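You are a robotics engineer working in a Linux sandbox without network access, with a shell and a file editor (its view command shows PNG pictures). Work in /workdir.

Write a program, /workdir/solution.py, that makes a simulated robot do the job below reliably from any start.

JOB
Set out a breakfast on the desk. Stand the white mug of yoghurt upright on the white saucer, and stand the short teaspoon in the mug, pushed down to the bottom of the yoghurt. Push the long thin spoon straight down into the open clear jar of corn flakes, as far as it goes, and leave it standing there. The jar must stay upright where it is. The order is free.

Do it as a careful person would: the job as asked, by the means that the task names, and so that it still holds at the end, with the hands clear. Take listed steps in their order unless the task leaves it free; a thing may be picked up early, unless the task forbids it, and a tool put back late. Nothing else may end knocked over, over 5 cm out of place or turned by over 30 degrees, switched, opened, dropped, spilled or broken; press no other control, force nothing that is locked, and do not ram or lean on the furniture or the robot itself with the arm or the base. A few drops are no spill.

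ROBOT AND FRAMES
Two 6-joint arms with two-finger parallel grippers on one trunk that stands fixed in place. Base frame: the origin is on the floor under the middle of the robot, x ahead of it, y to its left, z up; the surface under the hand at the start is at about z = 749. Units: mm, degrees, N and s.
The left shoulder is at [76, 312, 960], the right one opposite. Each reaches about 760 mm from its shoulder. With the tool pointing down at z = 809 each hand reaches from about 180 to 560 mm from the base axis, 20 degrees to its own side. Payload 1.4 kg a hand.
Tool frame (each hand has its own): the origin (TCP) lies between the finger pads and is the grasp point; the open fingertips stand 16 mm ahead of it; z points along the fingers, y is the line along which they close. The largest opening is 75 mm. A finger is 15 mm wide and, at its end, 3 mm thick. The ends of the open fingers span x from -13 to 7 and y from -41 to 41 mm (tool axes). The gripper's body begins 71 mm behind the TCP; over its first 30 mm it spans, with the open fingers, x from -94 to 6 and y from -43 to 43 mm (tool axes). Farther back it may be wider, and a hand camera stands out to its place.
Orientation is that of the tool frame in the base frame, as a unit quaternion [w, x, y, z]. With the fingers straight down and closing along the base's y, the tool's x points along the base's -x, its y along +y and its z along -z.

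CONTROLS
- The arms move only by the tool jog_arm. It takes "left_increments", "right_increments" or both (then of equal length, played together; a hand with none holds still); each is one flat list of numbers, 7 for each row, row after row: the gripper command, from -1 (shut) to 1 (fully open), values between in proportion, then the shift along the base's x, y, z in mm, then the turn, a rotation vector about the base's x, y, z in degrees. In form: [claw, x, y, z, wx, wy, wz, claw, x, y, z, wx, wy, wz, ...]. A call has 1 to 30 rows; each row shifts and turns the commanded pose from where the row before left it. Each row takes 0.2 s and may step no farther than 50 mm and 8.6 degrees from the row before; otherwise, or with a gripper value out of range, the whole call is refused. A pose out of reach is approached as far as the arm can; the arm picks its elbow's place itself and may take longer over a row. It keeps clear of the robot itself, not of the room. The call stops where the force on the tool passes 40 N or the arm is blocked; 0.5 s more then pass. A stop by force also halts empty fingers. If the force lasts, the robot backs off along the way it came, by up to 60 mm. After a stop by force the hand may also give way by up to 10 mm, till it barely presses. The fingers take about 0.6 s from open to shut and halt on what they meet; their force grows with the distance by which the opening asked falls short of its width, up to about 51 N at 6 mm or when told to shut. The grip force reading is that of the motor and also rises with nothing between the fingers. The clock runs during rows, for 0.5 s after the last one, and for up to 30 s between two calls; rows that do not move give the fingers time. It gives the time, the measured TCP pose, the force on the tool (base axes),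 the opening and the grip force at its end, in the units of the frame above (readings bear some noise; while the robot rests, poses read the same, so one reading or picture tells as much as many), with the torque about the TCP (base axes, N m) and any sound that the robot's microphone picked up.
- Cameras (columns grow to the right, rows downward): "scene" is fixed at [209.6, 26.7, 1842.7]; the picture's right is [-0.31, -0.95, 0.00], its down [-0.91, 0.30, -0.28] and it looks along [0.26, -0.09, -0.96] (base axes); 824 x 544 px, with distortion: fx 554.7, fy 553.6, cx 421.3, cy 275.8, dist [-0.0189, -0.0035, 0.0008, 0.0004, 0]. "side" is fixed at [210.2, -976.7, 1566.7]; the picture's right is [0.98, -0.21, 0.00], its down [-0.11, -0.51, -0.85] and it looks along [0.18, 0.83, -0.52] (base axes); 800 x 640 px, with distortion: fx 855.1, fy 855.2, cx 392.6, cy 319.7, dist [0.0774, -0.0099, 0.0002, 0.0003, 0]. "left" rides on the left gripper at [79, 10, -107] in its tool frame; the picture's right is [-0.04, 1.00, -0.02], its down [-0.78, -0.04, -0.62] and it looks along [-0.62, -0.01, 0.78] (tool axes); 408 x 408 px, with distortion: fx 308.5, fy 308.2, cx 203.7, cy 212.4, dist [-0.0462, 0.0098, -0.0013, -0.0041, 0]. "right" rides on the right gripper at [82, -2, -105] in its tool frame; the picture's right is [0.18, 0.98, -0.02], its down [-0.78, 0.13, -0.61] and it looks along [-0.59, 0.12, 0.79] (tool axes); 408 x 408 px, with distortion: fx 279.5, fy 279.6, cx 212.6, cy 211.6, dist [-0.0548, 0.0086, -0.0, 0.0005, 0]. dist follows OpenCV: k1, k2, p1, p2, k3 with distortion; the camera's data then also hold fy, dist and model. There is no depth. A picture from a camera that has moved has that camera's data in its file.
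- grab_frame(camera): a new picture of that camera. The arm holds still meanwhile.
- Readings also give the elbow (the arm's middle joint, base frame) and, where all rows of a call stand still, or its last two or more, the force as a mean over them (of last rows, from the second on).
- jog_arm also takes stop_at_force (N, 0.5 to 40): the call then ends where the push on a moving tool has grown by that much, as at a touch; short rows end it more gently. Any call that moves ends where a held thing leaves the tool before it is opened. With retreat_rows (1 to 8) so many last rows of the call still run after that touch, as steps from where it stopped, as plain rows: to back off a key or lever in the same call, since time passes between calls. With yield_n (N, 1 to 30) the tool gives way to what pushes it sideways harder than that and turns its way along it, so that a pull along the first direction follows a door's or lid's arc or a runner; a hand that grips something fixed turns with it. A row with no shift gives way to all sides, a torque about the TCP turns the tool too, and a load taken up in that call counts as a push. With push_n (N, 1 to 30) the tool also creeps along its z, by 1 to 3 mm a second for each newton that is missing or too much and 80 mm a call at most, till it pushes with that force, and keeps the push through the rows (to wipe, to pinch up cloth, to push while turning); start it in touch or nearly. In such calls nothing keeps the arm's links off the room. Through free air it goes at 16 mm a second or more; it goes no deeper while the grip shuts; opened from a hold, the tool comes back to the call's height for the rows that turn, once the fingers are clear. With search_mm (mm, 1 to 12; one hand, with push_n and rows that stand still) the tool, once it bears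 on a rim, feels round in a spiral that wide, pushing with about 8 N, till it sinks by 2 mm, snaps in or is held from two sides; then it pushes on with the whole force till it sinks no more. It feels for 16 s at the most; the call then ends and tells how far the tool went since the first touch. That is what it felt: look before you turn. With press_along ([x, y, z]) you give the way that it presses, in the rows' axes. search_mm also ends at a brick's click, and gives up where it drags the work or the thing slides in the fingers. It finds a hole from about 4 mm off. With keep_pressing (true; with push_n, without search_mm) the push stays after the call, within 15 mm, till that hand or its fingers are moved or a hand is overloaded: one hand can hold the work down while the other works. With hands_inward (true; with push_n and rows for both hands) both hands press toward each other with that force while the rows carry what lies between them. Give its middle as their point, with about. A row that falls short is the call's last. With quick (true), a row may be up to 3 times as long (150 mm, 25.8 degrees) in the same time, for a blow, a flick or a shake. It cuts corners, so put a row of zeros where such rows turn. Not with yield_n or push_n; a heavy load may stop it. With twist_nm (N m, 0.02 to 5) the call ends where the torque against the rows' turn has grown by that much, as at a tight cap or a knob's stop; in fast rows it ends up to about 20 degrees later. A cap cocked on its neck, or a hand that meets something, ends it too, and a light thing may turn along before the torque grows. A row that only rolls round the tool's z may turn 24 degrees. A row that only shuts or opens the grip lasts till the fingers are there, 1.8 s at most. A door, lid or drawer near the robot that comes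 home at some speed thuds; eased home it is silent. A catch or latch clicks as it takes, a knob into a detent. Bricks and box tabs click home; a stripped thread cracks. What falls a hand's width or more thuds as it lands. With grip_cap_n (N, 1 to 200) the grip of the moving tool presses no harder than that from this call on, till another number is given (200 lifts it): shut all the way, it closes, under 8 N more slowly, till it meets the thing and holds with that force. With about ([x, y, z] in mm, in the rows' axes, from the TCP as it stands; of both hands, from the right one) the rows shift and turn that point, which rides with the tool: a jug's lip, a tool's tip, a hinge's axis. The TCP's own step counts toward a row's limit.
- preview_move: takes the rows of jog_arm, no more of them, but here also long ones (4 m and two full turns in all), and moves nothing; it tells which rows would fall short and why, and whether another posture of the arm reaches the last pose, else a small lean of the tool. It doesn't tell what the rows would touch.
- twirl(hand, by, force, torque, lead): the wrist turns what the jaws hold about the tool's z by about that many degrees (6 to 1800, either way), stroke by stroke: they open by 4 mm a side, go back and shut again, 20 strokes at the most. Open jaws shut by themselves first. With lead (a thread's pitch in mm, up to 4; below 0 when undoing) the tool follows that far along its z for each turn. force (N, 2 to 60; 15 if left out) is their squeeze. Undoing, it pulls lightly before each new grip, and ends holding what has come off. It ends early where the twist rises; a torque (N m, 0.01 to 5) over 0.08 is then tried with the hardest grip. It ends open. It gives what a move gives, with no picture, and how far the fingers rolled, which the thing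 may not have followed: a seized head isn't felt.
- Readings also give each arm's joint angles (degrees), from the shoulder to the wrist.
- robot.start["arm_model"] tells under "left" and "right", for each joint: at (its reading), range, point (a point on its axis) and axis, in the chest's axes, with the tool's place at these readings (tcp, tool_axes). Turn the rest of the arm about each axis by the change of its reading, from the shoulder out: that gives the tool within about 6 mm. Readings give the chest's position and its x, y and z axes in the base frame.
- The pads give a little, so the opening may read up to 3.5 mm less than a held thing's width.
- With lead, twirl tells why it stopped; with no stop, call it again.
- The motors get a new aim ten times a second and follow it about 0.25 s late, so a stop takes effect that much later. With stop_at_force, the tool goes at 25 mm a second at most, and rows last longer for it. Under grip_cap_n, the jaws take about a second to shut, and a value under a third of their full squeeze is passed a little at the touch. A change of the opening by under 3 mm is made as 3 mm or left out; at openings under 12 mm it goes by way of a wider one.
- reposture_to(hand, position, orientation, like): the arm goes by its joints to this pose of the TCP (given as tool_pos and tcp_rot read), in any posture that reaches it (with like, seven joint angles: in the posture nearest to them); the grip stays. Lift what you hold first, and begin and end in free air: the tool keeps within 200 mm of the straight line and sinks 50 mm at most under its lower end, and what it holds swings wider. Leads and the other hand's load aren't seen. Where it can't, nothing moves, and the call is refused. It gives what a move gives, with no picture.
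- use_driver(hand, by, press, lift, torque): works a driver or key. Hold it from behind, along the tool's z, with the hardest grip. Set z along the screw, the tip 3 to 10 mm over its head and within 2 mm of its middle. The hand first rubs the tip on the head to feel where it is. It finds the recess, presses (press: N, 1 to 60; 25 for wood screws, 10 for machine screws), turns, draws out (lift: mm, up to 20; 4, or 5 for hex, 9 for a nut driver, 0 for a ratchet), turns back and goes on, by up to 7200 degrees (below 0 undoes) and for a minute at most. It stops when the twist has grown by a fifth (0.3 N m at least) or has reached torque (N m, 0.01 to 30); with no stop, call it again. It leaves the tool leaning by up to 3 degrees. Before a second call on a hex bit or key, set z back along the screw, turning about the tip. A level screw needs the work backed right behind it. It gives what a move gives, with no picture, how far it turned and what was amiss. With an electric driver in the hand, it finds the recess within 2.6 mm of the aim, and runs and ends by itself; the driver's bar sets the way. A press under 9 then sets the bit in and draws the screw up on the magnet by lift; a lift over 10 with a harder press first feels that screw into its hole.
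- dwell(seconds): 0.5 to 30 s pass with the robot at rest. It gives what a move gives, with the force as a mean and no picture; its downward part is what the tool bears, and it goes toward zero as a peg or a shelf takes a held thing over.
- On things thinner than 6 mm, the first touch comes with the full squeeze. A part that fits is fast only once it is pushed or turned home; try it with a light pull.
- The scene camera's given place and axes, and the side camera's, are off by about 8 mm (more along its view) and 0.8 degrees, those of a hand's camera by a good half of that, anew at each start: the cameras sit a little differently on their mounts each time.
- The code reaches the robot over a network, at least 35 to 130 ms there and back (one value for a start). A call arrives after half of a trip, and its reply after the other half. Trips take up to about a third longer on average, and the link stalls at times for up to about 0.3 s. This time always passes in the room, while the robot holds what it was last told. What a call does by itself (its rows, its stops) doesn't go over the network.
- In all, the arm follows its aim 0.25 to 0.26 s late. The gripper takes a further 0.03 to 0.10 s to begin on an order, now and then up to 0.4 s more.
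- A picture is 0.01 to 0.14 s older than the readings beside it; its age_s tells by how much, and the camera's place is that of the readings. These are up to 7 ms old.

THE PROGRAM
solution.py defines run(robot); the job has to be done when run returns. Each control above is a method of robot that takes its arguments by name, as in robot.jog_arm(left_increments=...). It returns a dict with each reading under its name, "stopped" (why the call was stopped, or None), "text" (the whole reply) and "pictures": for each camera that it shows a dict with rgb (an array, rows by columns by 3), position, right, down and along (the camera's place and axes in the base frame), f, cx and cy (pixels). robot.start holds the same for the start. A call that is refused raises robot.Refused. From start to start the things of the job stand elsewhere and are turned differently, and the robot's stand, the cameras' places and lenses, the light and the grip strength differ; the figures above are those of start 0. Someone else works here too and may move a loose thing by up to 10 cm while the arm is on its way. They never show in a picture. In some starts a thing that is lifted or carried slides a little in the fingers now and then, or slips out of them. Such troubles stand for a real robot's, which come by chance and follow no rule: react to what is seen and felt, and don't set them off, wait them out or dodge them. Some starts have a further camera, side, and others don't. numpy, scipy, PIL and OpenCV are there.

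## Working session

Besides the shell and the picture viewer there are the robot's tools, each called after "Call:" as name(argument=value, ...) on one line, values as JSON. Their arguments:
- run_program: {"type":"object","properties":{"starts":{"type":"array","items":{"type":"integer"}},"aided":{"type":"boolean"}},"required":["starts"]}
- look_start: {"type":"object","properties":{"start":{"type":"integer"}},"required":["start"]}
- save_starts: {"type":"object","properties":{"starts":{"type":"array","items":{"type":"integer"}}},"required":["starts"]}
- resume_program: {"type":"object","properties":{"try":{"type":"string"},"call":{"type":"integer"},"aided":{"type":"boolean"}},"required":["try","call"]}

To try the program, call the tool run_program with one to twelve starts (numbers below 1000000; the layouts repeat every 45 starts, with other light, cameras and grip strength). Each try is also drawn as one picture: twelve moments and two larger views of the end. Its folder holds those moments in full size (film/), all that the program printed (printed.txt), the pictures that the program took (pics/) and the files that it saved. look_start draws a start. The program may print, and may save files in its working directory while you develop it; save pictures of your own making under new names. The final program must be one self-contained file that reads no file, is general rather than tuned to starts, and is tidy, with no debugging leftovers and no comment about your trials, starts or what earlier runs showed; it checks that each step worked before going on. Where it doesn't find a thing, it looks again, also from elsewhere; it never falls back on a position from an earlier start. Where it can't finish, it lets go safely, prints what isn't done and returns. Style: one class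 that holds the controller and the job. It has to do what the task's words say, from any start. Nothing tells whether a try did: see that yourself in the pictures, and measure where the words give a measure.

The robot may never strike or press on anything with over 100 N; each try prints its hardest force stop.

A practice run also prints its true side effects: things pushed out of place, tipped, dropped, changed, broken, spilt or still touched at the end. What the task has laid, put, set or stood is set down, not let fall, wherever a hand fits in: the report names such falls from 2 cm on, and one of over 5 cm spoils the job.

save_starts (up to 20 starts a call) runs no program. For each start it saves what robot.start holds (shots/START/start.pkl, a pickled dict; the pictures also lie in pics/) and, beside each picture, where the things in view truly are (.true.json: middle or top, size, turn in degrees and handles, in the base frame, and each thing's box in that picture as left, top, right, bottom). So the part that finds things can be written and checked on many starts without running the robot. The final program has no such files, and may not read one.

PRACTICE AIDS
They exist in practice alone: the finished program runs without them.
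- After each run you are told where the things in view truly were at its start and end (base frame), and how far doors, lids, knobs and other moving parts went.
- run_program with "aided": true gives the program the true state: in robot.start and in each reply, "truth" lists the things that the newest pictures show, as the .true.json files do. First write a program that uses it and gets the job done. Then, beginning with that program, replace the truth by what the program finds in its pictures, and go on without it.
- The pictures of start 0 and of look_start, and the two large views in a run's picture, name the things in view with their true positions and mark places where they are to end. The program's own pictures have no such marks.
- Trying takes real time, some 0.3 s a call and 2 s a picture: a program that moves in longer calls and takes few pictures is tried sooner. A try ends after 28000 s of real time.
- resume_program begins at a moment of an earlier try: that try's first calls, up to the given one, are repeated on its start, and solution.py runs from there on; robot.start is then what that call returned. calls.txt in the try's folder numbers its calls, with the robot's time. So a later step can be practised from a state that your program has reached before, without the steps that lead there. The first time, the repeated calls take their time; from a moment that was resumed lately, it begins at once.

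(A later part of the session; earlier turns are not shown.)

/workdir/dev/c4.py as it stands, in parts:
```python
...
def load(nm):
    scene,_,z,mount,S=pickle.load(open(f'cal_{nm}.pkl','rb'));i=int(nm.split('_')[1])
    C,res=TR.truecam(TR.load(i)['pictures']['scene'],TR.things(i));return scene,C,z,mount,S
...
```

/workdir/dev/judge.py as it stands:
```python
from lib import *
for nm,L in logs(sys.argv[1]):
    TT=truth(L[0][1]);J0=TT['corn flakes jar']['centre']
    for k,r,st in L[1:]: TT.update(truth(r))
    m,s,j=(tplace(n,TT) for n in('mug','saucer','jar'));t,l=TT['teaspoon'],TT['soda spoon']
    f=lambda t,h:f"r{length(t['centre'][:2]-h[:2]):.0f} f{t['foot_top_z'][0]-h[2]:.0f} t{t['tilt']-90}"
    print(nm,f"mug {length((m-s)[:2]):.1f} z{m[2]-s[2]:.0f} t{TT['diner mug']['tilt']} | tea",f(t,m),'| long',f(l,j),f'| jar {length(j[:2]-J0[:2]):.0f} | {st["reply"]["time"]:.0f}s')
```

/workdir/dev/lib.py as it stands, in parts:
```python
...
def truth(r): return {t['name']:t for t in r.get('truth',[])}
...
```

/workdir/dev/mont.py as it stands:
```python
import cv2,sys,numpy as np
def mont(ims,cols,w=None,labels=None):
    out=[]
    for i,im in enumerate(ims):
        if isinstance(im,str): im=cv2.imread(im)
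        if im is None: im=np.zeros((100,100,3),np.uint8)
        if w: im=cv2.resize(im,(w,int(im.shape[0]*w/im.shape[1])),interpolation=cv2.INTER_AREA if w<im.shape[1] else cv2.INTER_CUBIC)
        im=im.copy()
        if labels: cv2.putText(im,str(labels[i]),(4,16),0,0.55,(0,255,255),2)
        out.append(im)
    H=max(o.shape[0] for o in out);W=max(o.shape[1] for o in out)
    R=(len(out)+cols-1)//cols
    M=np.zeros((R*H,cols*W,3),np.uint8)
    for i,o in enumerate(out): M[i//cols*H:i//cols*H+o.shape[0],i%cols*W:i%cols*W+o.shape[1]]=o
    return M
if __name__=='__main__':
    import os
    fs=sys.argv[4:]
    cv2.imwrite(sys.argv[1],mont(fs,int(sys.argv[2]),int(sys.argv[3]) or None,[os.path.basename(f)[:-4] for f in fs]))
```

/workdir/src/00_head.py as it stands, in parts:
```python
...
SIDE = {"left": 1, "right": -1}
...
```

Call:
run_program(starts=[22,24,26,27,28,29,30,31,32,33,35,36], aided=true)

```text
start 22: the program ran to its end; ended at 520 s after 272 calls; force stops 0; side effects: none; picture: runs/027_start22/film.png
truly, at the start (base frame, mm): diner mug middle [695.0, -259.0, 806.0], turned -89.0 degrees; saucer middle [515.0, -314.0, 770.0], turned 74.0 degrees; teaspoon middle [408.0, -218.0, 762.0], turned 102.0 degrees; soda spoon middle [364.0, -37.0, 762.0], turned -7.0 degrees; corn flakes jar middle [555.0, -110.0, 834.0], turned 177.0 degrees; dial middle [352.0, -427.0, 807.0], turned to 0.0 degrees (shut 0.0, open 355.0); kitchen timer middle [352.0, -427.0, 776.0], turned -143.0 degrees; desk fan middle [587.0, 99.0, 959.0], turned -49.0 degrees; desk fan speed dial middle [534.0, 53.0, 806.0], turned to 0.0 degrees (shut 0.0, open 120.0); desk fan vanes middle [556.0, 72.0, 1024.0], turned to 0.0 degrees (shut 0.0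, open 180.0); desk drawer middle [429.0, -40.0, 651.0], slid to 0.0 (shut 0.0, open 300.0); corn flakes jar cap middle [697.0, -92.0, 767.0], turned 143.0 degrees; permit file drawer middle [369.0, -738.0, 801.0], slid to 0.0 (shut 0.0, open 360.0)
truly, at the end (base frame, mm): diner mug middle [512.0, -328.0, 815.0], turned -112.0 degrees; saucer middle [515.0, -314.0, 770.0], turned 74.0 degrees; teaspoon middle [495.0, -300.0, 849.0], turned -20.0 degrees; soda spoon middle [535.0, -116.0, 868.0], turned 20.0 degrees; corn flakes jar middle [555.0, -110.0, 834.0], turned 177.0 degrees; dial middle [352.0, -427.0, 807.0], turned to 0.0 degrees (shut 0.0, open 355.0); kitchen timer middle [352.0, -427.0, 776.0], turned -143.0 degrees; desk fan vanes middle [556.0, 72.0, 1024.0], turned to 0.0 degrees (shut 0.0, open 180.0); sales ledger middle [473.0, -756.0, 1012.0], turned 167.0 degrees; desk fan middle [587.0, 99.0, 959.0], turned -49.0 degrees
truly, parts that move: dial turns from 0 (shut) to 355 (open) degrees: 0 at the start, 0 to 0 on the way, 0 at the end; desk fan speed dial turns from 0 (shut) to 120 (open) degrees: 0 at the start, 0 to 0 on the way, 0 at the end; desk fan vanes turns from 0 (shut) to 180 (open) degrees: 0 at the start, 0 to 0 on the way, 0 at the end; desk drawer slides from 0 (shut) to 300 (open) mm: 0 at the start, 0 to 0 on the way, 0 at the end; permit file drawer slides from 0 (shut) to 360 (open) mm: 0 at the start, 0 to 0 on the way, 0 at the end; first aid cabinet door turns from 0 (shut) to 105 (open) degrees: 0 at the start, 0 to 0 on the way, 0 at the end

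start 24: the program ran to its end; ended at 568 s after 319 calls; force stops 0; side effects: none; picture: runs/027_start24/film.png
truly, at the start (base frame, mm): diner mug middle [726.0, -250.0, 806.0], turned 4.0 degrees; saucer middle [536.0, -196.0, 769.0], turned -178.0 degrees; teaspoon middle [432.0, -224.0, 761.0], turned -105.0 degrees; soda spoon middle [325.0, -83.0, 761.0], turned 88.0 degrees; corn flakes jar middle [593.0, -5.0, 834.0], turned -77.0 degrees; dial middle [398.0, -416.0, 806.0], turned to 0.0 degrees (shut 0.0, open 355.0); kitchen timer middle [398.0, -416.0, 776.0], turned -79.0 degrees; desk fan speed dial middle [553.0, 218.0, 806.0], turned to 0.0 degrees (shut 0.0, open 120.0); desk fan middle [613.0, 254.0, 958.0], turned -58.0 degrees; desk fan vanes middle [578.0, 233.0, 1024.0], turned to 0.0 degrees (shut 0.0, open 180.0); desk drawer middle [443.0, -21.0, 651.0], slid to 0.0 (shut 0.0, open 300.0); permit file drawer middle [440.0, -722.0, 800.0], slid to 0.0 (shut 0.0, open 360.0); corn flakes jar cap middle [720.0, -18.0, 767.0], turned -136.0 degrees
truly, at the end (base frame, mm): diner mug middle [552.0, -203.0, 815.0], turned -7.0 degrees; saucer middle [536.0, -196.0, 769.0], turned -178.0 degrees; teaspoon middle [509.0, -206.0, 848.0], turned 16.0 degrees; soda spoon middle [572.0, -16.0, 869.0], turned 30.0 degrees; corn flakes jar middle [593.0, -5.0, 834.0], turned -77.0 degrees; desk fan vanes middle [578.0, 233.0, 1024.0], turned to 0.0 degrees (shut 0.0, open 180.0); desk fan middle [613.0, 254.0, 958.0], turned -58.0 degrees; desk fan speed dial middle [553.0, 218.0, 806.0], turned to 0.0 degrees (shut 0.0, open 120.0)
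truly, parts that move: dial turns from 0 (shut) to 355 (open) degrees: 0 at the start, 0 to 0 on the way, 0 at the end; desk fan speed dial turns from 0 (shut) to 120 (open) degrees: 0 at the start, 0 to 0 on the way, 0 at the end; desk fan vanes turns from 0 (shut) to 180 (open) degrees: 0 at the start, 0 to 0 on the way, 0 at the end; desk drawer slides from 0 (shut) to 300 (open) mm: 0 at the start, 0 to 0 on the way, 0 at the end; permit file drawer slides from 0 (shut) to 360 (open) mm: 0 at the start, 0 to 0 on the way, 0 at the end; first aid cabinet door turns from 0 (shut) to 105 (open) degrees: 0 at the start, 0 to 0 on the way, 0 at the end

start 26: the program ran to its end; ended at 590 s after 297 calls; force stops 0; side effects: none; picture: runs/027_start26/film.png
truly, at the start (base frame, mm): diner mug middle [690.0, -217.0, 795.0], turned 86.0 degrees; saucer middle [512.0, -176.0, 758.0], turned -8.0 degrees; teaspoon middle [349.0, -111.0, 750.0], turned -107.0 degrees; soda spoon middle [347.0, 109.0, 750.0], turned -109.0 degrees; corn flakes jar middle [510.0, 37.0, 823.0], turned 100.0 degrees; dial middle [356.0, -374.0, 795.0], turned to 0.0 degrees (shut 0.0, open 355.0); kitchen timer middle [356.0, -374.0, 765.0], turned -54.0 degrees; desk fan speed dial middle [565.0, 290.0, 795.0], turned to 0.0 degrees (shut 0.0, open 120.0); desk fan vanes middle [588.0, 273.0, 1013.0], turned to 0.0 degrees (shut 0.0, open 180.0); desk fan middle [622.0, 249.0, 947.0], turned -125.0 degrees; permit file drawer middle [441.0, -667.0, 789.0], slid to 0.0 (shut 0.0, open 360.0); desk drawer middle [421.0, 33.0, 640.0], slid to 0.0 (shut 0.0, open 300.0); sales ledger middle [587.0, -672.0, 1000.0], turned -179.0 degrees
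truly, at the end (base frame, mm): diner mug middle [503.0, -168.0, 804.0], turned 150.0 degrees; saucer middle [512.0, -176.0, 758.0], turned -8.0 degrees; teaspoon middle [489.0, -175.0, 838.0], turned -2.0 degrees; soda spoon middle [487.0, 53.0, 859.0], turned -30.0 degrees; corn flakes jar middle [510.0, 37.0, 823.0], turned 100.0 degrees; dial middle [356.0, -374.0, 795.0], turned to 0.0 degrees (shut 0.0, open 355.0); kitchen timer middle [356.0, -374.0, 765.0], turned -54.0 degrees; desk fan vanes middle [588.0, 273.0, 1013.0], turned to 0.0 degrees (shut 0.0, open 180.0); desk fan speed dial middle [565.0, 290.0, 795.0], turned to 0.0 degrees (shut 0.0, open 120.0); permit file drawer middle [441.0, -667.0, 789.0], slid to 0.0 (shut 0.0, open 360.0); sales ledger middle [587.0, -672.0, 1000.0], turned -179.0 degrees; desk fan middle [622.0, 249.0, 947.0], turned -125.0 degrees
truly, parts that move: dial turns from 0 (shut) to 355 (open) degrees: 0 at the start, 0 to 0 on the way, 0 at the end; desk fan speed dial turns from 0 (shut) to 120 (open) degrees: 0 at the start, 0 to 0 on the way, 0 at the end; desk fan vanes turns from 0 (shut) to 180 (open) degrees: 0 at the start, 0 to 0 on the way, 0 at the end; permit file drawer slides from 0 (shut) to 360 (open) mm: 0 at the start, 0 to 0 on the way, 0 at the end; desk drawer slides from 0 (shut) to 300 (open) mm: 0 at the start, 0 to 0 on the way, 0 at the end; first aid cabinet door turns from 0 (shut) to 105 (open) degrees: 0 at the start, 0 to 0 on the way, 0 at the end

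start 27: the program ran to its end; ended at 517 s after 293 calls; force stops 0; side effects: none; picture: runs/027_start27/film.png
truly, at the start (base frame, mm): diner mug middle [725.0, -184.0, 801.0], turned 123.0 degrees; saucer middle [561.0, -234.0, 765.0], turned -8.0 degrees; teaspoon middle [360.0, -188.0, 756.0], turned -67.0 degrees; soda spoon middle [431.0, 106.0, 756.0], turned -59.0 degrees; corn flakes jar middle [600.0, -31.0, 829.0], turned 35.0 degrees; dial middle [464.0, -430.0, 802.0], turned to 0.0 degrees (shut 0.0, open 355.0); kitchen timer middle [464.0, -430.0, 771.0], turned -69.0 degrees; desk fan speed dial middle [655.0, 180.0, 801.0], turned to 0.0 degrees (shut 0.0, open 120.0); desk fan middle [698.0, 236.0, 953.0], turned -37.0 degrees; desk fan vanes middle [673.0, 202.0, 1019.0], turned to 0.0 degrees (shut 0.0, open 180.0); desk drawer middle [494.0, -46.0, 646.0], slid to 0.0 (shut 0.0, open 300.0); permit file drawer middle [411.0, -741.0, 795.0], slid to 0.0 (shut 0.0, open 360.0)
truly, at the end (base frame, mm): diner mug middle [559.0, -223.0, 810.0], turned 93.0 degrees; saucer middle [561.0, -234.0, 765.0], turned -8.0 degrees; teaspoon middle [536.0, -249.0, 844.0], turned 14.0 degrees; soda spoon middle [576.0, -17.0, 865.0], turned -29.0 degrees; corn flakes jar middle [600.0, -31.0, 829.0], turned 35.0 degrees; dial middle [464.0, -430.0, 802.0], turned to 0.0 degrees (shut 0.0, open 355.0); kitchen timer middle [464.0, -430.0, 771.0], turned -69.0 degrees; desk fan vanes middle [673.0, 202.0, 1019.0], turned to 0.0 degrees (shut 0.0, open 180.0)
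truly, parts that move: dial turns from 0 (shut) to 355 (open) degrees: 0 at the start, 0 to 0 on the way, 0 at the end; desk fan speed dial turns from 0 (shut) to 120 (open) degrees: 0 at the start, 0 to 0 on the way, 0 at the end; desk fan vanes turns from 0 (shut) to 180 (open) degrees: 0 at the start, 0 to 0 on the way, 0 at the end; desk drawer slides from 0 (shut) to 300 (open) mm: 0 at the start, 0 to 0 on the way, 0 at the end; permit file drawer slides from 0 (shut) to 360 (open) mm: 0 at the start, 0 to 0 on the way, 0 at the end; first aid cabinet door turns from 0 (shut) to 105 (open) degrees: 0 at the start, 0 to 0 on the way, 0 at the end

start 28: the program ran to its end; ended at 569 s after 291 calls; force stops 0; side effects: none; picture: runs/027_start28/film.png
truly, at the start (base frame, mm): diner mug middle [649.0, -353.0, 802.0], turned 84.0 degrees; saucer middle [498.0, -309.0, 766.0], turned 165.0 degrees; teaspoon middle [368.0, -140.0, 757.0], turned 80.0 degrees; soda spoon middle [361.0, -5.0, 757.0], turned -20.0 degrees; corn flakes jar middle [518.0, -134.0, 830.0], turned 89.0 degrees; dial middle [421.0, -467.0, 803.0], turned to 0.0 degrees (shut 0.0, open 355.0); kitchen timer middle [421.0, -467.0, 772.0], turned -56.0 degrees; desk fan speed dial middle [517.0, 146.0, 802.0], turned to 0.0 degrees (shut 0.0, open 120.0); desk fan middle [582.0, 121.0, 954.0], turned -111.0 degrees; desk fan vanes middle [543.0, 136.0, 1020.0], turned to 0.0 degrees (shut 0.0, open 180.0); desk drawer middle [416.0, -69.0, 647.0], slid to 0.0 (shut 0.0, open 300.0); corn flakes jar cap middle [677.0, -121.0, 763.0], turned -149.0 degrees
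truly, at the end (base frame, mm): diner mug middle [490.0, -297.0, 811.0], turned 131.0 degrees; saucer middle [498.0, -309.0, 766.0], turned 165.0 degrees; teaspoon middle [478.0, -294.0, 845.0], turned -23.0 degrees; soda spoon middle [503.0, -112.0, 867.0], turned -40.0 degrees; corn flakes jar middle [518.0, -134.0, 830.0], turned 89.0 degrees; desk fan vanes middle [517.0, 175.0, 1020.0], turned to 5.9 degrees (shut 0.0, open 180.0); dial middle [421.0, -467.0, 803.0], turned to 0.0 degrees (shut 0.0, open 355.0); kitchen timer middle [421.0, -467.0, 772.0], turned -56.0 degrees; desk fan middle [550.0, 150.0, 954.0], turned -127.0 degrees; sales ledger middle [460.0, -794.0, 1007.0], turned 179.0 degrees; permit file drawer middle [347.0, -766.0, 797.0], slid to -0.0 (shut 0.0, open 360.0)
truly, parts that move: dial turns from 0 (shut) to 355 (open) degrees: 0 at the start, 0 to 0 on the way, 0 at the end; desk fan speed dial turns from 0 (shut) to 120 (open) degrees: 0 at the start, 0 to 0 on the way, 0 at the end; desk fan vanes turns from 0 (shut) to 180 (open) degrees: 0 at the start, 0 to 5.9 on the way, 5.9 at the end; desk drawer slides from 0 (shut) to 300 (open) mm: 0 at the start, 0 to 0 on the way, 0 at the end; first aid cabinet door turns from 0 (shut) to 105 (open) degrees: 0 at the start, 0 to 0 on the way, 0 at the end; permit file drawer slides from 0 (shut) to 360 (open) mm: -0 at the start, -0 to -0 on the way, -0 at the end

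start 29: the program ran to its end; ended at 502 s after 283 calls; force stops 0; side effects: none; picture: runs/027_start29/film.png
truly, at the start (base frame, mm): diner mug middle [704.0, -72.0, 806.0], turned -99.0 degrees; saucer middle [533.0, -101.0, 770.0], turned -178.0 degrees; teaspoon middle [369.0, -51.0, 762.0], turned -93.0 degrees; soda spoon middle [357.0, 166.0, 762.0], turned -64.0 degrees; corn flakes jar middle [510.0, 63.0, 834.0], turned -89.0 degrees; dial middle [382.0, -248.0, 807.0], turned to 0.0 degrees (shut 0.0, open 355.0); kitchen timer middle [382.0, -248.0, 776.0], turned -96.0 degrees; desk fan speed dial middle [505.0, 375.0, 806.0], turned to 0.0 degrees (shut 0.0, open 120.0); desk fan middle [570.0, 348.0, 959.0], turned -113.0 degrees; desk fan vanes middle [531.0, 364.0, 1024.0], turned to 0.0 degrees (shut 0.0, open 180.0); desk drawer middle [434.0, -5.0, 651.0], slid to 0.0 (shut 0.0, open 300.0); permit file drawer middle [448.0, -705.0, 801.0], slid to 0.0 (shut 0.0, open 360.0)
truly, at the end (base frame, mm): diner mug middle [553.0, -96.0, 815.0], turned 7.0 degrees; saucer middle [533.0, -101.0, 770.0], turned -178.0 degrees; teaspoon middle [510.0, -106.0, 850.0], turned 22.0 degrees; soda spoon middle [488.0, 77.0, 870.0], turned -30.0 degrees; corn flakes jar middle [510.0, 63.0, 834.0], turned -89.0 degrees; desk fan vanes middle [531.0, 364.0, 1024.0], turned to 0.0 degrees (shut 0.0, open 180.0); dial middle [382.0, -248.0, 807.0], turned to 0.0 degrees (shut 0.0, open 355.0); kitchen timer middle [382.0, -248.0, 776.0], turned -96.0 degrees; desk fan speed dial middle [505.0, 375.0, 806.0], turned to 0.0 degrees (shut 0.0, open 120.0); desk fan middle [570.0, 348.0, 959.0], turned -113.0 degrees; sales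 ledger middle [556.0, -700.0, 1012.0], turned 163.0 degrees
truly, parts that move: dial turns from 0 (shut) to 355 (open) degrees: 0 at the start, 0 to 0 on the way, 0 at the end; desk fan speed dial turns from 0 (shut) to 120 (open) degrees: 0 at the start, 0 to 0 on the way, 0 at the end; desk fan vanes turns from 0 (shut) to 180 (open) degrees: 0 at the start, 0 to 0 on the way, 0 at the end; desk drawer slides from 0 (shut) to 300 (open) mm: 0 at the start, 0 to 0 on the way, 0 at the end; permit file drawer slides from 0 (shut) to 360 (open) mm: 0 at the start, 0 to 0 on the way, 0 at the end; first aid cabinet door turns from 0 (shut) to 105 (open) degrees: 0 at the start, 0 to 0 on the way, 0 at the end

start 30: the program did not end by itself; ended at 383 s after 202 calls; force stops 0; side effects: none; picture: runs/027_start30/film.png
truly, at the start (base frame, mm): diner mug middle [687.0, -158.0, 788.0], turned 3.0 degrees; saucer middle [465.0, -226.0, 751.0], turned 53.0 degrees; teaspoon middle [325.0, -96.0, 743.0], turned 92.0 degrees; soda spoon middle [400.0, 49.0, 743.0], turned 75.0 degrees; corn flakes jar middle [556.0, -1.0, 816.0], turned -104.0 degrees; dial middle [395.0, -352.0, 788.0], turned to 0.0 degrees (shut 0.0, open 355.0); kitchen timer middle [395.0, -352.0, 758.0], turned -144.0 degrees; desk fan speed dial middle [506.0, 230.0, 788.0], turned to 0.0 degrees (shut 0.0, open 120.0); desk fan vanes middle [531.0, 242.0, 1006.0], turned to 0.0 degrees (shut 0.0, open 180.0); desk fan middle [569.0, 261.0, 940.0], turned -64.0 degrees; desk drawer middle [421.0, -7.0, 633.0], slid to 0.0 (shut 0.0, open 300.0); permit file drawer middle [420.0, -707.0, 782.0], slid to 0.0 (shut 0.0, open 360.0); corn flakes jar cap middle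 [689.0, -9.0, 749.0], turned 148.0 degrees; sales ledger middle [511.0, -712.0, 993.0], turned 174.0 degrees
truly, at the end (base frame, mm): diner mug middle [479.0, -217.0, 797.0], turned 31.0 degrees; saucer middle [465.0, -226.0, 751.0], turned 53.0 degrees; teaspoon middle [444.0, -208.0, 830.0], turned -36.0 degrees; soda spoon middle [532.0, 13.0, 852.0], turned -29.0 degrees; corn flakes jar middle [556.0, -1.0, 816.0], turned -104.0 degrees; desk fan vanes middle [531.0, 242.0, 1006.0], turned to 0.0 degrees (shut 0.0, open 180.0); desk fan middle [569.0, 261.0, 940.0], turned -64.0 degrees; desk fan speed dial middle [506.0, 230.0, 788.0], turned to 0.0 degrees (shut 0.0, open 120.0); dial middle [395.0, -352.0, 788.0], turned to 0.0 degrees (shut 0.0, open 355.0); kitchen timer middle [395.0, -352.0, 758.0], turned -144.0 degrees
truly, parts that move: dial turns from 0 (shut) to 355 (open) degrees: 0 at the start, 0 to 0 on the way, 0 at the end; desk fan speed dial turns from 0 (shut) to 120 (open) degrees: 0 at the start, 0 to 0 on the way, 0 at the end; desk fan vanes turns from 0 (shut) to 180 (open) degrees: 0 at the start, 0 to 0 on the way, 0 at the end; desk drawer slides from 0 (shut) to 300 (open) mm: 0 at the start, 0 to 0 on the way, 0 at the end; permit file drawer slides from 0 (shut) to 360 (open) mm: 0 at the start, 0 to 0 on the way, 0 at the end; first aid cabinet door turns from 0 (shut) to 105 (open) degrees: 0 at the start, 0 to 0 on the way, 0 at the end

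start 31: the program ran to its end; ended at 530 s after 282 calls; force stops 0; side effects: none; picture: runs/027_start31/film.png
truly, at the start (base frame, mm): diner mug middle [703.0, -63.0, 790.0], turned -22.0 degrees; saucer middle [441.0, -118.0, 754.0], turned -81.0 degrees; teaspoon middle [322.0, 7.0, 746.0], turned -97.0 degrees; soda spoon middle [382.0, 139.0, 746.0], turned -79.0 degrees; corn flakes jar middle [507.0, 94.0, 818.0], turned 96.0 degrees; dial middle [369.0, -317.0, 791.0], turned to 0.0 degrees (shut 0.0, open 355.0); kitchen timer middle [369.0, -317.0, 761.0], turned -91.0 degrees; desk fan vanes middle [460.0, 307.0, 1008.0], turned to 0.0 degrees (shut 0.0, open 180.0); desk fan middle [495.0, 329.0, 943.0], turned -57.0 degrees; desk fan speed dial middle [436.0, 291.0, 791.0], turned to 0.0 degrees (shut 0.0, open 120.0); permit file drawer middle [423.0, -674.0, 785.0], slid to 0.0 (shut 0.0, open 360.0); desk drawer middle [429.0, 27.0, 635.0], slid to 0.0 (shut 0.0, open 300.0); sales ledger middle [564.0, -684.0, 996.0], turned 173.0 degrees
truly, at the end (base frame, mm): diner mug middle [453.0, -140.0, 799.0], turned -59.0 degrees; saucer middle [441.0, -118.0, 754.0], turned -81.0 degrees; teaspoon middle [430.0, -103.0, 833.0], turned -51.0 degrees; soda spoon middle [489.0, 76.0, 854.0], turned 40.0 degrees; corn flakes jar middle [507.0, 94.0, 818.0], turned 96.0 degrees; desk fan vanes middle [460.0, 307.0, 1008.0], turned to 0.0 degrees (shut 0.0, open 180.0); desk fan middle [495.0, 329.0, 943.0], turned -57.0 degrees; dial middle [369.0, -317.0, 791.0], turned to 0.0 degrees (shut 0.0, open 355.0); desk fan speed dial middle [436.0, 291.0, 791.0], turned to 0.0 degrees (shut 0.0, open 120.0); kitchen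 timer middle [369.0, -317.0, 761.0], turned -91.0 degrees; sales ledger middle [564.0, -684.0, 996.0], turned 173.0 degrees; permit file drawer middle [423.0, -674.0, 785.0], slid to 0.0 (shut 0.0, open 360.0)
truly, parts that move: dial turns from 0 (shut) to 355 (open) degrees: 0 at the start, 0 to 0 on the way, 0 at the end; desk fan vanes turns from 0 (shut) to 180 (open) degrees: 0 at the start, 0 to 0 on the way, 0 at the end; desk fan speed dial turns from 0 (shut) to 120 (open) degrees: 0 at the start, 0 to 0 on the way, 0 at the end; permit file drawer slides from 0 (shut) to 360 (open) mm: 0 at the start, 0 to 0 on the way, 0 at the end; desk drawer slides from 0 (shut) to 300 (open) mm: 0 at the start, 0 to 0 on the way, 0 at the end; first aid cabinet door turns from 0 (shut) to 105 (open) degrees: 0 at the start, 0 to 0 on the way, 0 at the end

start 32: the program ran to its end; ended at 522 s after 272 calls; force stops 0; side effects: none; picture: runs/027_start32/film.png
truly, at the start (base frame, mm): diner mug middle [627.0, -244.0, 792.0], turned -69.0 degrees; saucer middle [463.0, -209.0, 756.0], turned -78.0 degrees; teaspoon middle [350.0, -113.0, 748.0], turned -82.0 degrees; soda spoon middle [418.0, 55.0, 748.0], turned -89.0 degrees; corn flakes jar middle [530.0, -8.0, 820.0], turned 14.0 degrees; dial middle [428.0, -380.0, 793.0], turned to 0.0 degrees (shut 0.0, open 355.0); kitchen timer middle [428.0, -380.0, 763.0], turned -128.0 degrees; desk fan speed dial middle [539.0, 313.0, 793.0], turned to 0.0 degrees (shut 0.0, open 120.0); desk fan middle [578.0, 255.0, 945.0], turned -146.0 degrees; desk fan vanes middle [555.0, 289.0, 1010.0], turned to 0.0 degrees (shut 0.0, open 180.0); desk drawer middle [460.0, -54.0, 637.0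], slid to 0.0 (shut 0.0, open 300.0); corn flakes jar cap middle [697.0, -9.0, 753.0], turned -158.0 degrees
truly, at the end (base frame, mm): diner mug middle [480.0, -213.0, 801.0], turned -16.0 degrees; saucer middle [463.0, -209.0, 756.0], turned -78.0 degrees; teaspoon middle [445.0, -229.0, 836.0], turned 51.0 degrees; soda spoon middle [508.0, 3.0, 856.0], turned -29.0 degrees; corn flakes jar middle [530.0, -8.0, 820.0], turned 14.0 degrees; desk fan vanes middle [555.0, 289.0, 1010.0], turned to 0.0 degrees (shut 0.0, open 180.0); dial middle [428.0, -380.0, 793.0], turned to 0.0 degrees (shut 0.0, open 355.0); kitchen timer middle [428.0, -380.0, 763.0], turned -128.0 degrees; desk fan middle [578.0, 255.0, 945.0], turned -146.0 degrees
truly, parts that move: dial turns from 0 (shut) to 355 (open) degrees: 0 at the start, 0 to 0 on the way, 0 at the end; desk fan speed dial turns from 0 (shut) to 120 (open) degrees: 0 at the start, 0 to 0 on the way, 0 at the end; desk fan vanes turns from 0 (shut) to 180 (open) degrees: 0 at the start, 0 to 0 on the way, 0 at the end; desk drawer slides from 0 (shut) to 300 (open) mm: 0 at the start, 0 to 0 on the way, 0 at the end; permit file drawer slides from 0 (shut) to 360 (open) mm: 0 at the start, 0 to 0 on the way, 0 at the end; first aid cabinet door turns from 0 (shut) to 105 (open) degrees: 0 at the start, 0 to 0 on the way, 0 at the end

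start 33: the program ran to its end; ended at 484 s after 247 calls; force stops 0; side effects: none; picture: runs/027_start33/film.png
truly, at the start (base frame, mm): diner mug middle [751.0, -154.0, 804.0], turned 97.0 degrees; saucer middle [561.0, -97.0, 767.0], turned 89.0 degrees; teaspoon middle [408.0, -166.0, 759.0], turned -93.0 degrees; soda spoon middle [431.0, 180.0, 759.0], turned -90.0 degrees; corn flakes jar middle [646.0, 83.0, 832.0], turned 73.0 degrees; dial middle [464.0, -347.0, 804.0], turned to 0.0 degrees (shut 0.0, open 355.0); kitchen timer middle [464.0, -347.0, 774.0], turned -104.0 degrees; desk fan speed dial middle [604.0, 339.0, 804.0], turned to 0.0 degrees (shut 0.0, open 120.0); desk fan middle [662.0, 300.0, 956.0], turned -124.0 degrees; desk fan vanes middle [628.0, 324.0, 1022.0], turned to 0.0 degrees (shut 0.0, open 180.0); desk drawer middle [472.0, 36.0, 649.0], slid to 0.0 (shut 0.0, open 300.0); permit file drawer middle [441.0, -664.0, 798.0], slid to 0.0 (shut 0.0, open 360.0); sales ledger middle [517.0, -654.0, 1009.0], turned 177.0 degrees; corn flakes jar cap middle [769.0, 92.0, 765.0], turned 154.0 degrees
truly, at the end (base frame, mm): diner mug middle [551.0, -83.0, 813.0], turned 132.0 degrees; saucer middle [561.0, -97.0, 767.0], turned 89.0 degrees; teaspoon middle [538.0, -108.0, 847.0], turned 29.0 degrees; soda spoon middle [620.0, 81.0, 868.0], turned -8.0 degrees; corn flakes jar middle [646.0, 83.0, 832.0], turned 73.0 degrees; desk fan vanes middle [628.0, 324.0, 1022.0], turned to 0.0 degrees (shut 0.0, open 180.0); desk fan speed dial middle [604.0, 339.0, 804.0], turned to 0.0 degrees (shut 0.0, open 120.0); desk fan middle [662.0, 300.0, 956.0], turned -124.0 degrees; dial middle [464.0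, -347.0, 804.0], turned to 0.0 degrees (shut 0.0, open 355.0)
truly, parts that move: dial turns from 0 (shut) to 355 (open) degrees: 0 at the start, 0 to 0 on the way, 0 at the end; desk fan speed dial turns from 0 (shut) to 120 (open) degrees: 0 at the start, 0 to 0 on the way, 0 at the end; desk fan vanes turns from 0 (shut) to 180 (open) degrees: 0 at the start, 0 to 0 on the way, 0 at the end; desk drawer slides from 0 (shut) to 300 (open) mm: 0 at the start, 0 to 0 on the way, 0 at the end; permit file drawer slides from 0 (shut) to 360 (open) mm: 0 at the start, 0 to 0 on the way, 0 at the end; first aid cabinet door turns from 0 (shut) to 105 (open) degrees: 0 at the start, 0 to 0 on the way, 0 at the end

start 35: the program ran to its end; ended at 386 s after 215 calls; force stops 0; side effects: none; picture: runs/027_start35/film.png
truly, at the start (base frame, mm): diner mug middle [689.0, -264.0, 791.0], turned 88.0 degrees; saucer middle [530.0, -263.0, 755.0], turned -61.0 degrees; teaspoon middle [329.0, -254.0, 746.0], turned -166.0 degrees; soda spoon middle [336.0, 34.0, 746.0], turned -47.0 degrees; corn flakes jar middle [558.0, -33.0, 819.0], turned -13.0 degrees; dial middle [358.0, -377.0, 792.0], turned to 0.0 degrees (shut 0.0, open 355.0); kitchen timer middle [358.0, -377.0, 761.0], turned -146.0 degrees; desk fan speed dial middle [517.0, 185.0, 791.0], turned to 0.0 degrees (shut 0.0, open 120.0); desk fan vanes middle [544.0, 178.0, 1009.0], turned to 0.0 degrees (shut 0.0, open 180.0); desk fan middle [584.0, 167.0, 943.0], turned -105.0 degrees; desk drawer middle [426.0, -28.0, 636.0], slid to 0.0 (shut 0.0, open 300.0); corn flakes jar cap middle [685.0, -24.0, 752.0], turned 151.0 degrees; sales ledger middle [458.0, -718.0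, 996.0], turned -170.0 degrees; permit file drawer middle [396.0, -727.0, 786.0], slid to 0.0 (shut 0.0, open 360.0)
truly, at the end (base frame, mm): diner mug middle [520.0, -252.0, 800.0], turned 138.0 degrees; saucer middle [530.0, -263.0, 755.0], turned -61.0 degrees; teaspoon middle [517.0, -239.0, 835.0], turned -52.0 degrees; soda spoon middle [534.0, -44.0, 855.0], turned 28.0 degrees; corn flakes jar middle [558.0, -33.0, 819.0], turned -13.0 degrees; dial middle [358.0, -377.0, 792.0], turned to 0.0 degrees (shut 0.0, open 355.0); kitchen timer middle [358.0, -377.0, 761.0], turned -146.0 degrees; desk fan vanes middle [544.0, 178.0, 1009.0], turned to 0.0 degrees (shut 0.0, open 180.0); desk fan speed dial middle [517.0, 185.0, 791.0], turned to 0.0 degrees (shut 0.0, open 120.0); sales ledger middle [458.0, -718.0, 996.0], turned -170.0 degrees; desk fan middle [584.0, 167.0, 943.0], turned -105.0 degrees
truly, parts that move: dial turns from 0 (shut) to 355 (open) degrees: 0 at the start, 0 to 0 on the way, 0 at the end; desk fan speed dial turns from 0 (shut) to 120 (open) degrees: 0 at the start, 0 to 0 on the way, 0 at the end; desk fan vanes turns from 0 (shut) to 180 (open) degrees: 0 at the start, 0 to 0 on the way, 0 at the end; desk drawer slides from 0 (shut) to 300 (open) mm: 0 at the start, 0 to 0 on the way, 0 at the end; permit file drawer slides from 0 (shut) to 360 (open) mm: 0 at the start, 0 to 0 on the way, 0 at the end; first aid cabinet door turns from 0 (shut) to 105 (open) degrees: 0 at the start, 0 to 0 on the way, 0 at the end

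start 36: the program ran to its end; ended at 478 s after 256 calls; force stops 0; side effects: none; picture: runs/027_start36/film.png
truly, at the start (base frame, mm): diner mug middle [739.0, -186.0, 804.0], turned -25.0 degrees; saucer middle [515.0, -159.0, 767.0], turned 8.0 degrees; teaspoon middle [364.0, -87.0, 759.0], turned -88.0 degrees; soda spoon middle [414.0, 109.0, 759.0], turned 92.0 degrees; corn flakes jar middle [564.0, 5.0, 832.0], turned 47.0 degrees; dial middle [435.0, -384.0, 804.0], turned to 0.0 degrees (shut 0.0, open 355.0); kitchen timer middle [435.0, -384.0, 774.0], turned -116.0 degrees; desk fan speed dial middle [527.0, 271.0, 804.0], turned to 0.0 degrees (shut 0.0, open 120.0); desk fan vanes middle [551.0, 256.0, 1022.0], turned to 0.0 degrees (shut 0.0, open 180.0); desk fan middle [587.0, 235.0, 956.0], turned -121.0 degrees; desk drawer middle [486.0, -34.0, 649.0], slid to 0.0 (shut 0.0, open 300.0); permit file drawer middle [468.0, -734.0, 798.0], slid to 0.0 (shut 0.0, open 360.0)
truly, at the end (base frame, mm): diner mug middle [523.0, -177.0, 813.0], turned -77.0 degrees; saucer middle [515.0, -159.0, 767.0], turned 8.0 degrees; teaspoon middle [493.0, -157.0, 847.0], turned -5.0 degrees; soda spoon middle [538.0, 11.0, 868.0], turned -22.0 degrees; corn flakes jar middle [564.0, 5.0, 832.0], turned 47.0 degrees; desk fan vanes middle [551.0, 256.0, 1022.0], turned to 0.0 degrees (shut 0.0, open 180.0); dial middle [435.0, -384.0, 804.0], turned to 0.0 degrees (shut 0.0, open 355.0); kitchen timer middle [435.0, -384.0, 774.0], turned -116.0 degrees; desk fan speed dial middle [527.0, 271.0, 804.0], turned to 0.0 degrees (shut 0.0, open 120.0); desk fan middle [587.0, 235.0, 956.0], turned -121.0 degrees
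truly, parts that move: dial turns from 0 (shut) to 355 (open) degrees: 0 at the start, 0 to 0 on the way, 0 at the end; desk fan speed dial turns from 0 (shut) to 120 (open) degrees: 0 at the start, 0 to 0 on the way, 0 at the end; desk fan vanes turns from 0 (shut) to 180 (open) degrees: 0 at the start, 0 to 0 on the way, 0 at the end; desk drawer slides from 0 (shut) to 300 (open) mm: 0 at the start, 0 to 0 on the way, 0 at the end; permit file drawer slides from 0 (shut) to 360 (open) mm: 0 at the start, 0 to 0 on the way, 0 at the end; first aid cabinet door turns from 0 (shut) to 105 (open) degrees: 0 at the start, 0 to 0 on the way, 0 at the end
```

```bash
cd /workdir/dev; python3 judge.py '027*'; grep -h "TROUBLE\|Not done" ../runs/027*/log.txt | cut -d']' -f2 | cut -c1-80 | sed 's/row [0-9]*//' | sort | uniq -c
```

```text
027_22 mug 3.4 z9 t0 | tea r26 f7 t15 | long r21 f4 t15 | jar 0 | 520s
027_24 mug 5.0 z9 t0 | tea r27 f7 t14 | long r24 f4 t11 | jar 0 | 568s
027_26 mug 5.3 z9 t0 | tea r28 f7 t10 | long r28 f4 t7 | jar 0 | 590s
027_27 mug 5.6 z9 t0 | tea r26 f7 t14 | long r28 f4 t7 | jar 0 | 517s
027_28 mug 2.9 z9 t0 | tea r28 f7 t11 | long r27 f4 t6 | jar 0 | 569s
027_29 mug 4.7 z9 t0 | tea r28 f7 t9 | long r26 f4 t8 | jar 0 | 502s
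027_31 mug 8.6 z9 t0 | tea r27 f7 t15 | long r25 f4 t9 | jar 0 | 530s
027_32 mug 1.3 z9 t0 | tea r28 f7 t11 | long r25 f4 t10 | jar 0 | 522s
027_33 mug 2.0 z9 t0 | tea r27 f7 t10 | long r26 f4 t8 | jar 0 | 483s
027_35 mug 2.3 z9 t0 | tea r28 f7 t7 | long r26 f4 t8 | jar 0 | 386s
027_36 mug 4.7 z9 t0 | tea r27 f7 t13 | long r27 f4 t7 | jar 0 | 477s
      3  TROUBLE stopped in  (right hand): the held thing left the tool; the comman
      1  TROUBLE the long spoon is no longer where it was
      1  TROUBLE the mug is no longer where it was
      1  TROUBLE the teaspoon is no longer where it was
```

```bash
cd /workdir/dev; ls -la --time-style=full-iso ../runs/027_start30 ../runs/027_start29/log.txt ../runs/027_start31/log.txt| cut -c24-; tail -4 ../runs/027_start30/log.txt | cut -c1-200; tail -3 ../runs/027_start30/calls.txt; cat ../runs/027_start30/printed.txt; python3 brief.py 27:28 27:22 27:24 27:31| cut -c1-170; grep survey ../runs/027_start28/log.txt | cut -c1-200; free -m
```

```text
t 19123 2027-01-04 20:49:57.693582069 +0000 ../runs/027_start29/log.txt
t 18260 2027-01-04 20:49:48.157581721 +0000 ../runs/027_start31/log.txt



nt    4096 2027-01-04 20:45:34.333572444 +0000 .
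nt    4096 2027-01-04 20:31:28.549541531 +0000 ..
nt    4013 1970-01-01 00:00:00.000000000 +0000 calls.txt
nt    4096 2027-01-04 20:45:34.301572442 +0000 film
nt 1436086 1970-01-01 00:00:00.000000000 +0000 film.png
nt   12691 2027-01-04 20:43:06.741567049 +0000 log.txt
nt    4096 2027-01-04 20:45:18.233571855 +0000 pics
nt       0 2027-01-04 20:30:30.701539417 +0000 printed.txt
nt   70576 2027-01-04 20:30:30.410684100 +0000 solution.py
[197 372s]    step [-0.1  0.7 -1.1] [-0.2  0.3 -0. ] z 211.1 [0.7, -1.1, -3.2] 44.0
[198 374s]    step [0.  0.2 0.8] [-0.  -0.3  0.1] z 229.9 [0.8, -0.5, -2.9] 44.0
[199 376s]    step [-0.   0.2 -0. ] [-0.   0.3  0.1] z 247.9 [0.0, -1.2, -2.5] 44.0
[200 377s]    step [-0.1  0.1 -0.9] [-0.  -0.   0.1] z 256.6 [0.7, 0.4, -3.3] 44.0
200 376.7 s jog_arm
201 382.9 s jog_arm
202 382.9 s grab_frame
== 27:28 
3 lon L~18 z1. -25.9/17. 
24 lon L~22 z1. -25.9/17. cl0.84 down=2.7 shut=10.8 t0 t1 bottom=2.8 t0 
60 lon L~22 z1. -4./18. cl0.94 down=2.6 shut=11.0 t1 t0 bottom=1.8 t0 
97 lon L28 z1. -84./18. cl0.89 down=3.2 shut=11.0 t1 t93 touch=6.4 bottom=2.9 t95 
151 mug R23 z0.8  
172 mug R23 z0.8  
194 mug R26 z0.8  cl0.46 down=1.4 shut=8.2 t0 t0 bottom=0.8 t1 off4.65 
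243 tea R27 z1. -51.5/18. cl0.9 down=2.5 shut=11.0 t1 t95 touch=1.5 bottom=-0.1 t96 off5.55
== 27:22 
3 lon L~18 z1. -25.9/17. 
27 lon L~18 z1. -25.9/17. cl0.85 down=3.4 shut=10.6 t0 t0 bottom=2.2 t0 
67 lon R25 z1. -84./18. 
88 lon R28 z1. -84./18. cl0.94 down=4.0 shut=11.0 t3 t98 touch=4.4 bottom=2.8 t100 
144 mug R25 z0.8  cl0.42 down=-1.1 shut=6.1 t1 t2 bottom=13.6 t0 off3.43 
191 tea R~21 z1. 31.5/16. cl0.8 down=2.4 shut=21.7 t1 t0 bottom=1.4 t1 off4.22 
226 tea R28 z1. -51.5/18. cl0.89 down=1.4 shut=11.0 t1 t95 touch=5.9 bottom=4.8 t96 off3.62
== 27:24 
3 lon R25 z1. -84./18. 
24 lon R28 z1. -84./18. cl0.89 down=1.4 shut=10.8 t1 t95 touch=1.3 bottom=-0.7 t97 
80 mug R~17 z0.6  cl0.46 down=-1.0 shut=9.7 t1 t1 bottom=-4.1 t2 
131 mug R30 z1.  cl0.62 down=0.3 shut=6.5 t1 !147 held thing left the tool 
152 mug R30 z1.  cl0.57 down=-2.9 shut=9.2 t1 t1 bottom=-2.1 t1 off4.52 
192 tea R~17 z1. 25.5/16. cl0.76 down=3.2 shut=21.9 t0 t1 bottom=1.7 t0 off4.34 
228 tea R28 z1. -51.5/18. cl0.13 !233 the teaspoon is no longer where it was off4.44 
235 tea R~20 z1. 22.6/17. cl0.8 down=2.4 shut=21.6 t1 t0 bottom=1.9 t1 off4.46 
272 tea R28 z1. -51.5/18. cl0.74 down=2.1 shut=10.8 t1 t95 touch=-1.3 bottom=-3.0 t96 off4.39
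== 27:31 
3 lon L~0 z1. 41./16. 
28 lon L~3 z1. 57./16. cl0.76 down=6.0 shut=21.8 t0 t1 bottom=5.0 t0 
64 lon L9 z1. -73.9/17. cl0.79 down=5.1 shut=10.7 t1 t93 touch=-3.3 bottom=-4.2 t93 
120 mug R~14 z0.6  
140 mug R~15 z0.5  cl0.44 down=-1.5 shut=12.2 t1 t2 bottom=-4.7 t2 
192 mug R30 z1.  cl0.57 down=0.0 shut=5.5 t1 t1 bottom=-0.6 t0 off9.93 
231 tea L24 z0.9 -57.5/20.2 cl0.69 down=-0.1 shut=10.7 t2 t96 touch=-1.6 bottom=-3.5 t96 off9.54
[0 0s] survey 27.6s z 749.0 fan@[682.1 102.6 749.    0. ] saucer@[ 485.8 -315.9  749.     0. ] lid@[ 664.4 -125.9  749.     0. ] mug@[ 635.3 -379.7  749.    86. ] jar@[ 507.7 -142.8  749.     0. ] lon
[3 14s] survey 25.2s z 749.0 fan[104.3 -20.5] lid@[ 664.5 -126.   749.     0. ] saucer[-12.4  -7.1] mug[-12.1 -10.3] timer[-15.1  -9.3] jar[-10.2  -8.4] long spoon[-13.4  -5.3] teaspoon[-12.4  -7.1]
[24 67s] survey 7.8s z 751.7 fan[110.2 -20.5] lid@[ 668.9 -126.2  751.7    0. ] timer[-10.4  -9.6] saucer[-7.7 -7.3] mug[ -7.4 -10.6] jar[-5.9 -8.2] long spoon[-8.4 -5.6] teaspoon[-7.6 -7.4]
[60 127s] survey 7.2s z 751.7 fan[ 47.7 -51.1] lid@[ 669.1 -126.1  751.7    0. ] timer[-10.1  -9.7] saucer[-7.6 -7.2] mug[ -7.4 -10.6] jar[-5.9 -8.2] long spoon[-7.4 -5.6] teaspoon[-7.6 -7.2]
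[97 194s] survey 6.9s z 751.7 fan[ 47.7 -51.5] lid@[ 669.  -126.1  751.7    0. ] timer[-9.9 -9.9] saucer[-7.6 -7.4] mug[ -7.5 -10.6] jar[-5.9 -8.2] long spoon[-7.  -5.8] teaspoon[-7.7 -7.4]
[151 281s] survey 6.2s z 751.7 fan[101.5 -28. ] lid@[ 669.  -126.1  751.7    0. ] timer[-9.9 -9.9] jar[-5.9 -8.2] standing long spoon@[ 488.6 -122.6  751.7    0. ] saucer[-7.7 -7.3] mug[ -7.5 -10.6] t
[172 336s] survey 9.9s z 753.5 fan[ 4.4 -1.8] lid@[ 679.5 -120.   753.5    0. ] timer[ 2.4 -6.1] jar[ 4.1 -3.5] standing long spoon@[ 488.6 -122.6  751.7    0. ] saucer[ 3.6 -2.8] mug[ 4.9 -5.9] teasp
[194 405s] survey 6.3s z 752.3 fan[116.3 -26.5] lid@[ 681.4 -119.7  752.3    0. ] timer[ 2.3 -7.7] jar[ 5.  -3.8] standing long spoon@[ 488.6 -122.6  751.7    0. ] saucer[ 4.  -3.5] mug[ 6.1 -7.7] tea
[243 485s] survey 6.1s z 752.3 fan[ 5.4 -0.3] lid@[ 681.4 -119.6  752.3    0. ] timer[ 2.3 -7.7] jar[ 5.  -3.7] saucer[ 4.  -3.3] standing long spoon@[ 488.6 -122.6  751.7    0. ] mug[3.7 1. ] teaspoo
[291 569s] survey 6.1s z 752.3 fan[ 5.3 -0.2] lid@[ 681.4 -119.7  752.3    0. ] timer[ 1.7 -7.7] jar[ 4.9 -3.6] saucer[ 3.9 -3.2] standing long spoon@[ 488.6 -122.6  751.7    0. ] standing teaspoon@[ 
               total        used        free      shared  buff/cache   available
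Mem:            3984         355        3108          13         745        3629
Swap:              0           0           0
```

View /workdir/dev/m1.png

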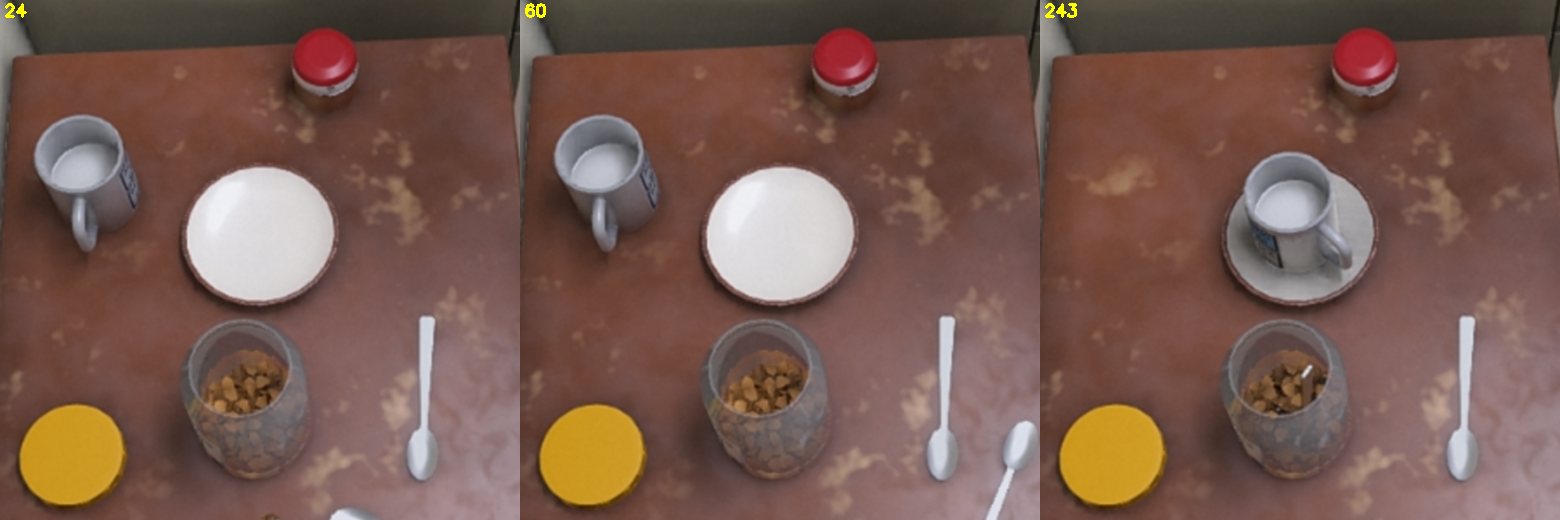

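```bash
cd /workdir/dev; export OMP_NUM_THREADS=1 OPENBLAS_NUM_THREADS=1; sed -i 's/im\[250:850,400:1000\]/im[650:1400,250:1000]/' f1.py; python3 f1.py >/dev/null
```

```text
(no output)
```

View /workdir/dev/m1.png

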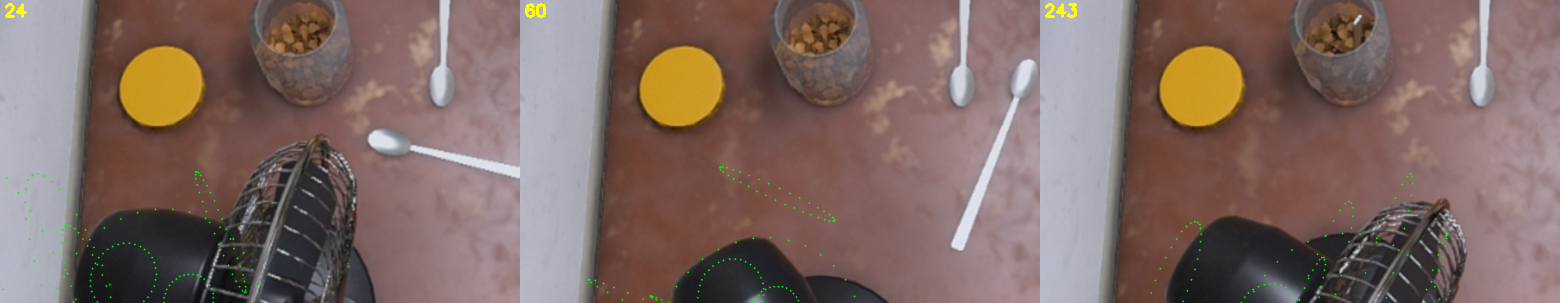

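```bash
cd /workdir/dev; export OMP_NUM_THREADS=1 OPENBLAS_NUM_THREADS=1; cat > f2.py <<'E'
from lib import *
L=pickle.load(open('/workdir/runs/027_start28/log.pkl','rb'));last=None
P=L[0][1]['pictures'];print({k:P['scene'][k] for k in('position','right','down','along','f')},P['scene']['rgb'].shape,list(P))
ims=[P[k]['rgb'][...,::-1] for k in P];lab=list(P)
for k,r,st in L[1:]:
    T=truth(r)
    if 'desk fan' in T and T['desk fan']['centre']!=last: last=T['desk fan']['centre'];print(st['n'],k,last,T['desk fan']['yaw'])
    if st['n'] in(3,60) or (k=='left' and st['n']<24): ims.append(r['pictures'][k]['rgb'][::(-1 if k in SIDE else 1),::(-1 if k in SIDE else 1),::-1]);lab.append(str(st['n']))
cv2.imwrite('m1.png',mont(ims,4,400,lab))
E
python3 f2.py
```

```text
{'position': array([ 450.3,  183.6, 1836.7]), 'right': array([-1. ,  0.1,  0. ]), 'down': array([ 0.1,  0.9, -0.4]), 'along': array([-0. , -0.4, -0.9]), 'f': 732.7} (544, 824, 3) ['scene', 'right', 'left', 'side']
3 scene [582.0, 121.0, 954.0] -111.0
60 scene [559.0, 189.0, 954.0] -157.0
101 scene [552.0, 145.0, 954.0] -123.0
155 right [550.0, 150.0, 954.0] -127.0
```

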